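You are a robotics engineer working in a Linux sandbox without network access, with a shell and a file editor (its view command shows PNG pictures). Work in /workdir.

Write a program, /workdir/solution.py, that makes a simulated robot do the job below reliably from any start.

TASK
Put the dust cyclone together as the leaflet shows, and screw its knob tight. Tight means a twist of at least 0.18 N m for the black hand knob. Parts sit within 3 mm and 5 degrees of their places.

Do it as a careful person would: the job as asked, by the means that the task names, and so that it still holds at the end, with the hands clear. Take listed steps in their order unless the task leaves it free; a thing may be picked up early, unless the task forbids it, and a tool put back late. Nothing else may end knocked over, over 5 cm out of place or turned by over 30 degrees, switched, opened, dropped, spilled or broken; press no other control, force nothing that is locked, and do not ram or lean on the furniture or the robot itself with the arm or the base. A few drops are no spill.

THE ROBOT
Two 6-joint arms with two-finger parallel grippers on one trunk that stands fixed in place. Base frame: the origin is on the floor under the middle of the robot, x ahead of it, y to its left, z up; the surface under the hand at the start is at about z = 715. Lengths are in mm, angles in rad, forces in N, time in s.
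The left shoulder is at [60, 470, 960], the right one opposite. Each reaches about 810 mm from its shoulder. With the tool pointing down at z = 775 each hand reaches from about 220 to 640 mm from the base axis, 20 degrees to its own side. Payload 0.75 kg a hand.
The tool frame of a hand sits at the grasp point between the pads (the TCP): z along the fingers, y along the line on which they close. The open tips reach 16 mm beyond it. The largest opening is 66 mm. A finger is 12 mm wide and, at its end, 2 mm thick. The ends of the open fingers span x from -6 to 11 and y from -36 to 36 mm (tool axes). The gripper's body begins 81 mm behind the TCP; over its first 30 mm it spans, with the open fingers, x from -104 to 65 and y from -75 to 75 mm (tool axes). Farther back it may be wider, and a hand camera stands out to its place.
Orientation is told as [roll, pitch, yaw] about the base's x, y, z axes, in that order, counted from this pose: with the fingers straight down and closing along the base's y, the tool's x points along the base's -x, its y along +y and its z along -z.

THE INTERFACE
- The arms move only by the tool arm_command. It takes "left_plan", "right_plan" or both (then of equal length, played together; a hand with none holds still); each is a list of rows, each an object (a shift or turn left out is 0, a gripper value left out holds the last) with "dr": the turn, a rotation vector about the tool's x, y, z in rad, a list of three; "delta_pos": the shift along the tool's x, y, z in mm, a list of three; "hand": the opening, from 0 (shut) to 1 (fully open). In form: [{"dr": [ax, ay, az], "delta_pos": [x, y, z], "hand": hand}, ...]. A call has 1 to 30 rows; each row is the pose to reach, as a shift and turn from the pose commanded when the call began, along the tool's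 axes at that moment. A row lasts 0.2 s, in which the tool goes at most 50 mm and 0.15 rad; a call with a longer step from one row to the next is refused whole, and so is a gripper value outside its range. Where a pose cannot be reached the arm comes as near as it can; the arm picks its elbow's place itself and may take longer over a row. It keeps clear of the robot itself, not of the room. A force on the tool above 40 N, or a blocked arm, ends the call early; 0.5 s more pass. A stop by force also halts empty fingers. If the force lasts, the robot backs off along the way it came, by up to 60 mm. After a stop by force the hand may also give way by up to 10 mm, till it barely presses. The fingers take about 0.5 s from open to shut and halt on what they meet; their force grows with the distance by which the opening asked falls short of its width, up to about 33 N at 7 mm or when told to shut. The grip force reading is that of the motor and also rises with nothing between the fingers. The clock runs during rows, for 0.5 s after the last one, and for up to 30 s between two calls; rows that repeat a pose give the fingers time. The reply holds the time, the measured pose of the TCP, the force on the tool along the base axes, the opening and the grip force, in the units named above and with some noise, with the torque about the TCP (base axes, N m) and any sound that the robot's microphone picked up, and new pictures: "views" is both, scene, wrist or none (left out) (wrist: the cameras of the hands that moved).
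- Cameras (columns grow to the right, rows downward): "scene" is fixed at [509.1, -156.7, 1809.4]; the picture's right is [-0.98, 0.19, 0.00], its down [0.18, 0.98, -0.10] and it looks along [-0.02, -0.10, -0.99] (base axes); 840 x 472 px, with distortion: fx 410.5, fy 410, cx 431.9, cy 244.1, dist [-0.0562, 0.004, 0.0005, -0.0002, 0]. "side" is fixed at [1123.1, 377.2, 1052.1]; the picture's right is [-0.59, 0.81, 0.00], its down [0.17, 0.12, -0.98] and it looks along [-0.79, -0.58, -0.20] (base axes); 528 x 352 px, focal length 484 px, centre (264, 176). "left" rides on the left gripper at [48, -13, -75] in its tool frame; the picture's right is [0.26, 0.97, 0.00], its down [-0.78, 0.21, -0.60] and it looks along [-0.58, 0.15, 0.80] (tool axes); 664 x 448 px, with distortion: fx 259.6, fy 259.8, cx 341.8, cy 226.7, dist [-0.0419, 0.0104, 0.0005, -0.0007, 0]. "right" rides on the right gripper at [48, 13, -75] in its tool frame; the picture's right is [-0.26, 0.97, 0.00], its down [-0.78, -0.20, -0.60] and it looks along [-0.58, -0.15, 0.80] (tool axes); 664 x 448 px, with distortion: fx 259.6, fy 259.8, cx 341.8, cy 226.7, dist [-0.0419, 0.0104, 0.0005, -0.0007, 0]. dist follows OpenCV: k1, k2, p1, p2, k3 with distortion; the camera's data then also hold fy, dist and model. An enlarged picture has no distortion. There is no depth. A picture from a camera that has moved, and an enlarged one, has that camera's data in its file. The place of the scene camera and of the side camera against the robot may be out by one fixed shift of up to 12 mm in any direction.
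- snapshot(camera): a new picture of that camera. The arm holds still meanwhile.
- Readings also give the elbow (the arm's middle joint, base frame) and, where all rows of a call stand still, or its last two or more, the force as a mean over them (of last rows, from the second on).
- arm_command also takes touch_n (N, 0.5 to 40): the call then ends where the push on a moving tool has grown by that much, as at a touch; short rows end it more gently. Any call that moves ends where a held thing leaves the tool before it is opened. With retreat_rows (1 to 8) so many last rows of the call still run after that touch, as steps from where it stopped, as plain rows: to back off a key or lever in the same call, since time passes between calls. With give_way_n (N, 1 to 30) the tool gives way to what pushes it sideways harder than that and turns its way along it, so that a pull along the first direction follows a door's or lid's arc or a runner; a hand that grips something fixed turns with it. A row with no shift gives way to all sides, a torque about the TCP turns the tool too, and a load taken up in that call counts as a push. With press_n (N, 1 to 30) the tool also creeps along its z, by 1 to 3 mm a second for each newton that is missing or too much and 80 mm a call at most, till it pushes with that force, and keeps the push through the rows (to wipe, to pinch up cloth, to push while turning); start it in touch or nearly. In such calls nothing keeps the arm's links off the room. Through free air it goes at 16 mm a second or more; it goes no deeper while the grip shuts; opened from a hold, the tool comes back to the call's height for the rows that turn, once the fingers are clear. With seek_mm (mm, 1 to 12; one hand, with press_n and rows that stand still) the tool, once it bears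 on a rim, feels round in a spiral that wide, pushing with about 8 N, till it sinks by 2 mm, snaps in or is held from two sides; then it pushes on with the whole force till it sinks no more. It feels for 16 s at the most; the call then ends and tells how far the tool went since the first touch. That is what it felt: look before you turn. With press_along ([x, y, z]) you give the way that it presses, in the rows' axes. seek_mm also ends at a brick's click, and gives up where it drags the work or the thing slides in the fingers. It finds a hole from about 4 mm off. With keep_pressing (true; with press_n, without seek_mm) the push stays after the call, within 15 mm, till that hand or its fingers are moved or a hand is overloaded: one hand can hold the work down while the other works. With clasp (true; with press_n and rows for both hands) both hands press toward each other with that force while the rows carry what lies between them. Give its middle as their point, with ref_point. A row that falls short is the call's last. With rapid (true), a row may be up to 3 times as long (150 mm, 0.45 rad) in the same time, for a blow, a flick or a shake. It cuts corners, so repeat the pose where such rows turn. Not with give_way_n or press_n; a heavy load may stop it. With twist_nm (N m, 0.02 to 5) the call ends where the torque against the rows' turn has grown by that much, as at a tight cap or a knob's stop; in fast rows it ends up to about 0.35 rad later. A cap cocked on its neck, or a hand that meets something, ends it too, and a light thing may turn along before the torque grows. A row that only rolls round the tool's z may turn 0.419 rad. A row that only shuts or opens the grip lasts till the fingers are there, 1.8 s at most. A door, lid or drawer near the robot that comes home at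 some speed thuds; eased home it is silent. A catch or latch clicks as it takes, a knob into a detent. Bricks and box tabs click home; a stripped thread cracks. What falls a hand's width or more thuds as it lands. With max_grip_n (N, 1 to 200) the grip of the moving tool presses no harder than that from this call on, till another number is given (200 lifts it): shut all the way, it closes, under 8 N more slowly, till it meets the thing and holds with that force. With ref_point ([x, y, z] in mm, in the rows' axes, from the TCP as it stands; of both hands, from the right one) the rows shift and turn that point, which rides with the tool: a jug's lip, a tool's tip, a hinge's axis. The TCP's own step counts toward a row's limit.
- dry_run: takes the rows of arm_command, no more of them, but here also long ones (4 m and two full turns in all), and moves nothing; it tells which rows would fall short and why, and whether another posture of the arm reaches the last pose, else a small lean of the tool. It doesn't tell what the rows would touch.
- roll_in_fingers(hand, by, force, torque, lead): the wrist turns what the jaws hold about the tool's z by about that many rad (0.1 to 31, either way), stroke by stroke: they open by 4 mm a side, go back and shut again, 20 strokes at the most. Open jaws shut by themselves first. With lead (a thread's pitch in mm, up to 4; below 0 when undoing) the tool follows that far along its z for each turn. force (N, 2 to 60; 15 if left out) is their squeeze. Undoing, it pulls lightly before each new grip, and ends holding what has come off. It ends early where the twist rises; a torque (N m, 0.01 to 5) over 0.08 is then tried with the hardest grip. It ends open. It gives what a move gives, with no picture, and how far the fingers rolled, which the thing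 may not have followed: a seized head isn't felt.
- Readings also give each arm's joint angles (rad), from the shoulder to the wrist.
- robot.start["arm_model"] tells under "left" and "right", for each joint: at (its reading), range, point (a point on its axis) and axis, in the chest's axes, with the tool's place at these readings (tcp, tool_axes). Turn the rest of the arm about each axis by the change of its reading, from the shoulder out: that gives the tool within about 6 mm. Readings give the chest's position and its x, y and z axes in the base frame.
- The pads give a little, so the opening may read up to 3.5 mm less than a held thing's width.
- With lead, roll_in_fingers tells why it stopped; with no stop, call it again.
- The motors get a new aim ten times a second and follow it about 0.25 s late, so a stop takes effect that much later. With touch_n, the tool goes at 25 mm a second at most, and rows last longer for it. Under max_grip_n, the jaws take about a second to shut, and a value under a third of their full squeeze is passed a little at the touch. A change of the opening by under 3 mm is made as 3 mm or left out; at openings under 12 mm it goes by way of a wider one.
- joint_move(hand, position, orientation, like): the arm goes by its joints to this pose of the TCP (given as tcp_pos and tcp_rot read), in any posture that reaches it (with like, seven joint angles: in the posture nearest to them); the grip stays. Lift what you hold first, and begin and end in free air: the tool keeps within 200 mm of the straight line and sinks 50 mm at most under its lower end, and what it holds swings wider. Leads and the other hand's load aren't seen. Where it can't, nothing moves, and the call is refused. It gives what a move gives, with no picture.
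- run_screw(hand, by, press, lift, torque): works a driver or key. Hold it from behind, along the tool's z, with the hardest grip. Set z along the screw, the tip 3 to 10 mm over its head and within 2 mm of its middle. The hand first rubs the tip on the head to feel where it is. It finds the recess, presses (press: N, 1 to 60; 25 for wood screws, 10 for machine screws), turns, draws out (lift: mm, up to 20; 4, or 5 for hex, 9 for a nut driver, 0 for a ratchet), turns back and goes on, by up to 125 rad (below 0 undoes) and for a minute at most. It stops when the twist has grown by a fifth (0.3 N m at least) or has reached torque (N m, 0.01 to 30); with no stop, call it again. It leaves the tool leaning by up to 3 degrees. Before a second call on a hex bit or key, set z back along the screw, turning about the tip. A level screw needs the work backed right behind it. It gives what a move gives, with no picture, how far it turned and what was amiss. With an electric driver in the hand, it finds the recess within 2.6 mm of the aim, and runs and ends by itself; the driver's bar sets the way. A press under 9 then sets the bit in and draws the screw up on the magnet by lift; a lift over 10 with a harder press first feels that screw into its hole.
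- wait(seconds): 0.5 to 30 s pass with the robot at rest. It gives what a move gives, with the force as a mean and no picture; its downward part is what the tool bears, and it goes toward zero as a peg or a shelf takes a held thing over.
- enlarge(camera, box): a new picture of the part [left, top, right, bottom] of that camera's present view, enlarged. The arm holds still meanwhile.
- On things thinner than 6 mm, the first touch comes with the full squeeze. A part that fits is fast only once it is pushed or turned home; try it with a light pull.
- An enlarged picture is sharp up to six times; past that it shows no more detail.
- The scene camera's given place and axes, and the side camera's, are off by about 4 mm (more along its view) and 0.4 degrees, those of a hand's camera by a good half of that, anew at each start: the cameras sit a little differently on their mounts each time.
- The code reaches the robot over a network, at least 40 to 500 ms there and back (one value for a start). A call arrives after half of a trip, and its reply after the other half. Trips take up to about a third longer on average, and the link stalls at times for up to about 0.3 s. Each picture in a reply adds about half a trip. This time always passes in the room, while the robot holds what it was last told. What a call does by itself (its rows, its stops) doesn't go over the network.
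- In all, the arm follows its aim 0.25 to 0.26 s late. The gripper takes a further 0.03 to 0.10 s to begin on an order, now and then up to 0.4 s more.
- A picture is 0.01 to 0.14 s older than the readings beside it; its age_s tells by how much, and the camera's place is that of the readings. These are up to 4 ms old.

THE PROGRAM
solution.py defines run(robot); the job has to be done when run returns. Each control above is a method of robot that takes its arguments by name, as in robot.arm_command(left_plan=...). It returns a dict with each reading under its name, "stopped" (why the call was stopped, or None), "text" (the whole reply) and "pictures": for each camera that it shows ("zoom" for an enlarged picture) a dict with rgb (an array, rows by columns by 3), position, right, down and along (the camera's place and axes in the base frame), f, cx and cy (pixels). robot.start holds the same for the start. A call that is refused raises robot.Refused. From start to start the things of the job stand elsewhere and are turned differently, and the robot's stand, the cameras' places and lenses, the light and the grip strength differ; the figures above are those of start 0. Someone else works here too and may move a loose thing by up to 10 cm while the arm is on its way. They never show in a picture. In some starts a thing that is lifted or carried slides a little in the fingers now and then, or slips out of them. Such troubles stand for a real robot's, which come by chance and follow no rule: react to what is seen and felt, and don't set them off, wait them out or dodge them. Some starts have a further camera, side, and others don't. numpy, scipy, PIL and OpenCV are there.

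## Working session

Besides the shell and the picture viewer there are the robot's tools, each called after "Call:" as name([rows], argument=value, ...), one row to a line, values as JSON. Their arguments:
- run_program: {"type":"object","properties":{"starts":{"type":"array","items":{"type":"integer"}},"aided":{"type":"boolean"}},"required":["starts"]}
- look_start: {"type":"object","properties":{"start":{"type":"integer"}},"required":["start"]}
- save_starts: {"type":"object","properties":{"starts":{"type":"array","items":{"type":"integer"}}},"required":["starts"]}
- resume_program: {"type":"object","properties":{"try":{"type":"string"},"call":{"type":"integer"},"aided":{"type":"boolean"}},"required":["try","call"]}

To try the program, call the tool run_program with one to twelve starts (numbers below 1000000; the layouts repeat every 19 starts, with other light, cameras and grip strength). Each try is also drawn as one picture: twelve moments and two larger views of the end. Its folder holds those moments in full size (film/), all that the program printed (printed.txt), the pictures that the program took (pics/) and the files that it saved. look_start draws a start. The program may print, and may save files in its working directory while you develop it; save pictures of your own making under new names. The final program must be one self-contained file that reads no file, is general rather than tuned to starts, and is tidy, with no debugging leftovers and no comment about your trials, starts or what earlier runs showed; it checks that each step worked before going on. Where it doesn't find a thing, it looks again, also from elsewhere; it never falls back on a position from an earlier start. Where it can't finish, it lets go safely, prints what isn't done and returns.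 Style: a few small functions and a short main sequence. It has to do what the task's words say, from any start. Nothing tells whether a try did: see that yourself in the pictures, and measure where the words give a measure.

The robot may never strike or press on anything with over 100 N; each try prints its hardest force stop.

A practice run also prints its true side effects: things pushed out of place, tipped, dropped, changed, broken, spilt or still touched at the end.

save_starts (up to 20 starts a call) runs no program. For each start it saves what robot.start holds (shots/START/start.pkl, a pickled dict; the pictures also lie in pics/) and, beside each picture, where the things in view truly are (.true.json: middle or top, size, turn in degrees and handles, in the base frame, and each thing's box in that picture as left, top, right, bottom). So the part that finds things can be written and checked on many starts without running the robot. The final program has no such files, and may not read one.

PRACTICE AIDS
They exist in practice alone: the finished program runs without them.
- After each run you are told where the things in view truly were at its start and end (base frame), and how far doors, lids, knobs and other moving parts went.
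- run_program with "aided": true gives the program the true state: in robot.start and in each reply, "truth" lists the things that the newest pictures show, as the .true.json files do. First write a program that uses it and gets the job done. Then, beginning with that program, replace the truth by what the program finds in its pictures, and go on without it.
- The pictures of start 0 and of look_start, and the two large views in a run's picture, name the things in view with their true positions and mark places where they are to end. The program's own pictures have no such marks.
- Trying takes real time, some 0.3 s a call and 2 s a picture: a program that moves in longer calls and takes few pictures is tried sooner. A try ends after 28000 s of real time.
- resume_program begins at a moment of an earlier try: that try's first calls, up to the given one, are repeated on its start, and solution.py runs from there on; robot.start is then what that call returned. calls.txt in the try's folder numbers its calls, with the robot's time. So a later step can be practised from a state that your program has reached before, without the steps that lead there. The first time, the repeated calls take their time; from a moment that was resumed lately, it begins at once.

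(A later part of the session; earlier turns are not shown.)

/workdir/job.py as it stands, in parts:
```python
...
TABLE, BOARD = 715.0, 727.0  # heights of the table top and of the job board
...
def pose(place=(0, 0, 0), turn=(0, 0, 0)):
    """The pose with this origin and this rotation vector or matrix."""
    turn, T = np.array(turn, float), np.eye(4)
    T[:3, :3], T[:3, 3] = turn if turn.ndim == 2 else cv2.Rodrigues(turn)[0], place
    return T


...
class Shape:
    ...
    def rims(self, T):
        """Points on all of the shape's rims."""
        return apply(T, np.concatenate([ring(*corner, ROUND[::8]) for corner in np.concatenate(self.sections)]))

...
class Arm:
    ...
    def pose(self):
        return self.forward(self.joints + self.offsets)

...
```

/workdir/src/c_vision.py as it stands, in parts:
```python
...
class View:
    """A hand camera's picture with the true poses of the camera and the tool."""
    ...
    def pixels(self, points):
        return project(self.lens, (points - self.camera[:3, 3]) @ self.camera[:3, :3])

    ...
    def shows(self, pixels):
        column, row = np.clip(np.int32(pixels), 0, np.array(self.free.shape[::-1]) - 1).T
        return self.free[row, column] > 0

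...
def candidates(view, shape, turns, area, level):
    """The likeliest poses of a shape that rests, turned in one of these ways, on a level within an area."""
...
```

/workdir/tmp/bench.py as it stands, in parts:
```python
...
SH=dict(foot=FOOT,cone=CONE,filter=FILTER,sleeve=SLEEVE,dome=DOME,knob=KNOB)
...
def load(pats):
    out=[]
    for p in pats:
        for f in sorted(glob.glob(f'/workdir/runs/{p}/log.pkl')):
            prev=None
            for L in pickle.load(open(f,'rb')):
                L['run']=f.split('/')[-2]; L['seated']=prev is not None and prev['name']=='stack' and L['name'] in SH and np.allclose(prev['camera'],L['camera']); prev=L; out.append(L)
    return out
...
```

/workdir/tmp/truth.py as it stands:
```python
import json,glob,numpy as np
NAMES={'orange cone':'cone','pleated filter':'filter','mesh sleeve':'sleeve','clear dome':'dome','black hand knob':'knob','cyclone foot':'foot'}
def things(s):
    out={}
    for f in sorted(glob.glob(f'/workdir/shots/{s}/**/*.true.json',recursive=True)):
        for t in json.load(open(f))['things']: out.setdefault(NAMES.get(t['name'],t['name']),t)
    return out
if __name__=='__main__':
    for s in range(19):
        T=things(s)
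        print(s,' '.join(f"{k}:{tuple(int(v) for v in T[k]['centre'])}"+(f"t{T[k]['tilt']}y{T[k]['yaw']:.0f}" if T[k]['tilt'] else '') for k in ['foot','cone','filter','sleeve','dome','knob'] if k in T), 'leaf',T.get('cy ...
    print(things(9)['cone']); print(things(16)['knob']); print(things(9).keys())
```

View /workdir/tmp/a.png

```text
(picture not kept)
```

```bash
cd /workdir/tmp; ls ../runs | tail -8; cat > b3.py <<'EOF'
from bench import *
from truth import things
D=[L for L in load(sys.argv[1:]) if L['name'] in('first','survey')]
t0=time.time()
for L in D:
    s=int(L['run'].split('start')[1])%19; th=things(s); v=View(L['lens'],L['camera'],L['tool'],L['width'])
    out=[]
    for n,S in SH.items():
        if (n=='foot')!=(L['name']=='first'): continue
        c=np.array(th[n]['centre'])+([19.5,0,0] if n=='foot' else 0)
        if n=='foot': C=candidates(v,S,[np.zeros(3)],[(250,550),(-220,130)],BOARD)
        else:
            x,y,z=L['foot'][:3,3]; C=candidates(v,S,[np.zeros(3)],[(x-160,x+120),(y-290,y+340)],z)
        vis=v.shows(v.pixels(S.rims(pose(c-S.height/2*Z)))).mean()
        d=[np.linalg.norm(T[:2,3]-c[:2]) for _,T in C]
        k=next((i for i,x in enumerate(d) if x<(45 if n=='foot' else 15)),None)
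        out.append(f"{n[:3]} v{vis:.1f} "+(f"#{k} {C[k][0]:.2f} d{d[k]:.0f}" if k is not None else '--')+f" f{max([q for i,(q,_) in enumerate(C) if i!=k],default=0):.2f}")
    print(s,' | '.join(out))
print(time.time()-t0)
EOF
python3 b3.py '020_*'
```

```text
018_start17
019_start17
020_start10
020_start17
020_start3
020_start5
020_start6
020_start7
10 foo v0.3 #0 0.54 d12 f0.30
10 con v1.0 #0 0.71 d6 f0.45 | fil v1.0 #0 0.75 d5 f0.60 | sle v0.2 #2 0.51 d7 f0.57 | dom v0.0 -- f0.29 | kno v1.0 #0 0.49 d5 f0.42
10 con v1.0 #0 0.76 d5 f0.44 | fil v1.0 #0 0.80 d6 f0.58 | sle v0.9 #0 0.71 d5 f0.60 | dom v0.2 -- f0.29 | kno v1.0 #0 0.53 d6 f0.39
10 con v1.0 #0 0.75 d4 f0.40 | fil v1.0 #0 0.77 d5 f0.61 | sle v0.5 #0 0.67 d4 f0.61 | dom v0.1 -- f0.29 | kno v0.0 -- f0.44
10 foo v1.0 #0 0.59 d17 f0.28
10 con v0.0 -- f0.49 | fil v0.9 #0 0.70 d7 f0.60 | sle v1.0 #0 0.74 d12 f0.61 | dom v1.0 #0 0.58 d12 f0.27 | kno v0.0 -- f0.43
10 con v0.7 #1 0.64 d6 f0.66 | fil v0.0 -- f0.58 | sle v0.8 #0 0.81 d10 f0.45 | dom v1.0 #0 0.64 d10 f0.35 | kno v1.0 #0 0.63 d7 f0.42
10 con v0.0 -- f0.55 | fil v0.0 -- f0.53 | sle v0.9 #0 0.79 d9 f0.50 | dom v0.5 #0 0.52 d8 f0.47 | kno v1.0 #0 0.64 d6 f0.41
17 foo v1.0 #0 0.61 d13 f0.31
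17 con v1.0 #0 0.73 d8 f0.50 | fil v1.0 #0 0.72 d7 f0.54 | sle v0.0 -- f0.68 | dom v0.0 -- f0.24 | kno v1.0 #0 0.54 d8 f0.40
17 con v1.0 #0 0.79 d7 f0.38 | fil v1.0 #0 0.73 d6 f0.55 | sle v0.6 #1 0.57 d8 f0.57 | dom v0.7 #0 0.47 d9 f0.29 | kno v1.0 #0 0.50 d8 f0.38
17 con v0.0 -- f0.52 | fil v1.0 #0 0.73 d6 f0.43 | sle v0.4 #1 0.48 d8 f0.55 | dom v0.3 #0 0.51 d10 f0.27 | kno v1.0 #0 0.54 d6 f0.40
17 foo v0.7 #0 0.62 d16 f0.28
17 con v0.0 -- f0.50 | fil v0.1 -- f0.56 | sle v1.0 #0 0.68 d2 f0.50 | dom v1.0 #0 0.60 d2 f0.29 | kno v0.0 -- f0.46
17 con v0.9 #0 0.77 d3 f0.52 | fil v0.3 -- f0.58 | sle v1.0 #0 0.77 d2 f0.57 | dom v1.0 #0 0.66 d2 f0.33 | kno v1.0 #0 0.54 d5 f0.38
17 con v1.0 #0 0.63 d4 f0.49 | fil v0.0 -- f0.59 | sle v0.4 #0 0.60 d2 f0.55 | dom v1.0 #0 0.60 d2 f0.40 | kno v1.0 #0 0.56 d5 f0.43
3 foo v0.7 #0 0.65 d24 f0.30
3 con v1.0 #0 0.72 d11 f0.53 | fil v1.0 #0 0.73 d10 f0.65 | sle v0.0 -- f0.63 | dom v0.0 -- f0.34 | kno v0.0 -- f0.46
3 con v1.0 #0 0.79 d11 f0.44 | fil v1.0 #0 0.77 d9 f0.60 | sle v0.7 #0 0.71 d13 f0.64 | dom v0.2 -- f0.30 | kno v0.1 -- f0.45
3 con v1.0 #0 0.73 d13 f0.40 | fil v1.0 #0 0.74 d11 f0.61 | sle v0.2 -- f0.60 | dom v0.1 -- f0.33 | kno v0.0 -- f0.42
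3 foo v1.0 #0 0.55 d8 f0.29
3 con v0.0 -- f0.53 | fil v0.3 #0 0.64 d10 f0.59 | sle v1.0 #0 0.79 d1 f0.54 | dom v1.0 #0 0.59 d1 f0.33 | kno v1.0 #0 0.48 d7 f0.37
3 con v1.0 #0 0.77 d5 f0.62 | fil v0.1 -- f0.54 | sle v0.7 #0 0.73 d1 f0.55 | dom v1.0 #0 0.64 d2 f0.32 | kno v1.0 #1 0.41 d4 f0.42
3 con v0.5 #0 0.59 d5 f0.57 | fil v0.0 -- f0.56 | sle v1.0 #0 0.79 d1 f0.44 | dom v1.0 #0 0.59 d2 f0.34 | kno v0.6 -- f0.46
5 foo v1.0 #0 0.59 d8 f0.45
5 con v1.0 #0 0.76 d6 f0.38 | fil v1.0 #1 0.59 d4 f0.59 | sle v0.2 -- f0.62 | dom v0.0 -- f0.32 | kno v1.0 #0 0.57 d6 f0.42
5 con v1.0 #0 0.80 d4 f0.42 | fil v0.9 #0 0.75 d3 f0.58 | sle v1.0 #0 0.67 d7 f0.61 | dom v0.9 #0 0.54 d9 f0.26 | kno v1.0 #0 0.59 d4 f0.38
5 con v0.4 #0 0.71 d7 f0.51 | fil v1.0 #0 0.63 d3 f0.49 | sle v0.9 #0 0.59 d9 f0.50 | dom v0.4 -- f0.27 | kno v1.0 #0 0.57 d6 f0.41
5 foo v1.0 #0 0.54 d10 f0.32
5 con v0.0 -- f0.51 | fil v0.0 -- f0.48 | sle v1.0 #0 0.62 d4 f0.52 | dom v1.0 #0 0.54 d4 f0.29 | kno v0.0 -- f0.41
5 con v0.7 #0 0.70 d4 f0.62 | fil v0.1 -- f0.56 | sle v1.0 #0 0.77 d4 f0.51 | dom v1.0 #0 0.63 d3 f0.30 | kno v1.0 #0 0.53 d5 f0.40
5 con v0.4 -- f0.56 | fil v0.0 -- f0.53 | sle v1.0 #0 0.67 d4 f0.43 | dom v1.0 #0 0.55 d3 f0.26 | kno v0.5 #0 0.48 d6 f0.41
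6 foo v1.0 #0 0.60 d17 f0.23
6 con v1.0 #0 0.80 d6 f0.42 | fil v1.0 #0 0.62 d12 f0.61 | sle v0.0 -- f0.62 | dom v0.2 -- f0.30 | kno v1.0 #3 0.39 d11 f0.46
6 con v1.0 #0 0.81 d6 f0.38 | fil v1.0 #0 0.72 d9 f0.54 | sle v1.0 #0 0.72 d11 f0.50 | dom v0.6 #0 0.51 d12 f0.31 | kno v0.0 -- f0.43
6 con v1.0 #0 0.81 d7 f0.36 | fil v0.2 #0 0.58 d15 f0.54 | sle v0.9 #0 0.75 d11 f0.59 | dom v0.0 -- f0.35 | kno v0.6 -- f0.40
6 foo v0.2 #0 0.64 d2 f0.24
6 con v0.7 #0 0.61 d1 f0.48 | fil v0.0 -- f0.57 | sle v1.0 #0 0.68 d4 f0.58 | dom v1.0 #0 0.59 d3 f0.25 | kno v1.0 -- f0.43
6 con v0.0 -- f0.53 | fil v0.4 #1 0.61 d1 f0.62 | sle v1.0 #0 0.74 d3 f0.53 | dom v1.0 #0 0.65 d3 f0.32 | kno v0.0 -- f0.35
6 con v0.0 -- f0.50 | fil v0.6 #1 0.59 d2 f0.64 | sle v0.2 -- f0.54 | dom v1.0 #0 0.56 d2 f0.24 | kno v0.0 -- f0.47
7 foo v1.0 #0 0.61 d6 f0.35
7 con v1.0 #0 0.82 d3 f0.46 | fil v1.0 #0 0.70 d3 f0.62 | sle v1.0 #1 0.65 d6 f0.65 | dom v0.0 -- f0.28 | kno v1.0 #0 0.50 d4 f0.40
7 con v1.0 #0 0.84 d3 f0.42 | fil v1.0 #0 0.77 d3 f0.52 | sle v0.2 -- f0.63 | dom v0.7 #0 0.61 d7 f0.37 | kno v1.0 #0 0.52 d6 f0.49
7 con v1.0 #0 0.84 d3 f0.40 | fil v1.0 #0 0.75 d2 f0.54 | sle v0.0 -- f0.65 | dom v1.0 #0 0.60 d6 f0.37 | kno v0.1 #0 0.54 d11 f0.43
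7 foo v0.5 #0 0.61 d21 f0.31
7 con v0.0 -- f0.53 | fil v0.0 -- f0.61 | sle v1.0 #0 0.79 d5 f0.59 | dom v1.0 #0 0.56 d3 f0.39 | kno v0.0 -- f0.43
7 con v1.0 #0 0.82 d6 f0.53 | fil v0.5 #2 0.46 d7 f0.56 | sle v0.4 #0 0.76 d6 f0.63 | dom v1.0 #0 0.59 d4 f0.30 | kno v0.7 #0 0.59 d7 f0.48
7 con v0.6 #0 0.73 d8 f0.56 | fil v0.0 -- f0.60 | sle v1.0 #0 0.79 d5 f0.58 | dom v0.4 #0 0.54 d4 f0.23 | kno v0.1 -- f0.43
47.39329695701599/workdir/job.py:237: RuntimeWarning: invalid value encountered in cast
  column, row = np.clip(np.int32(pixels), 0, np.array(self.free.shape[::-1]) - 1).T
```

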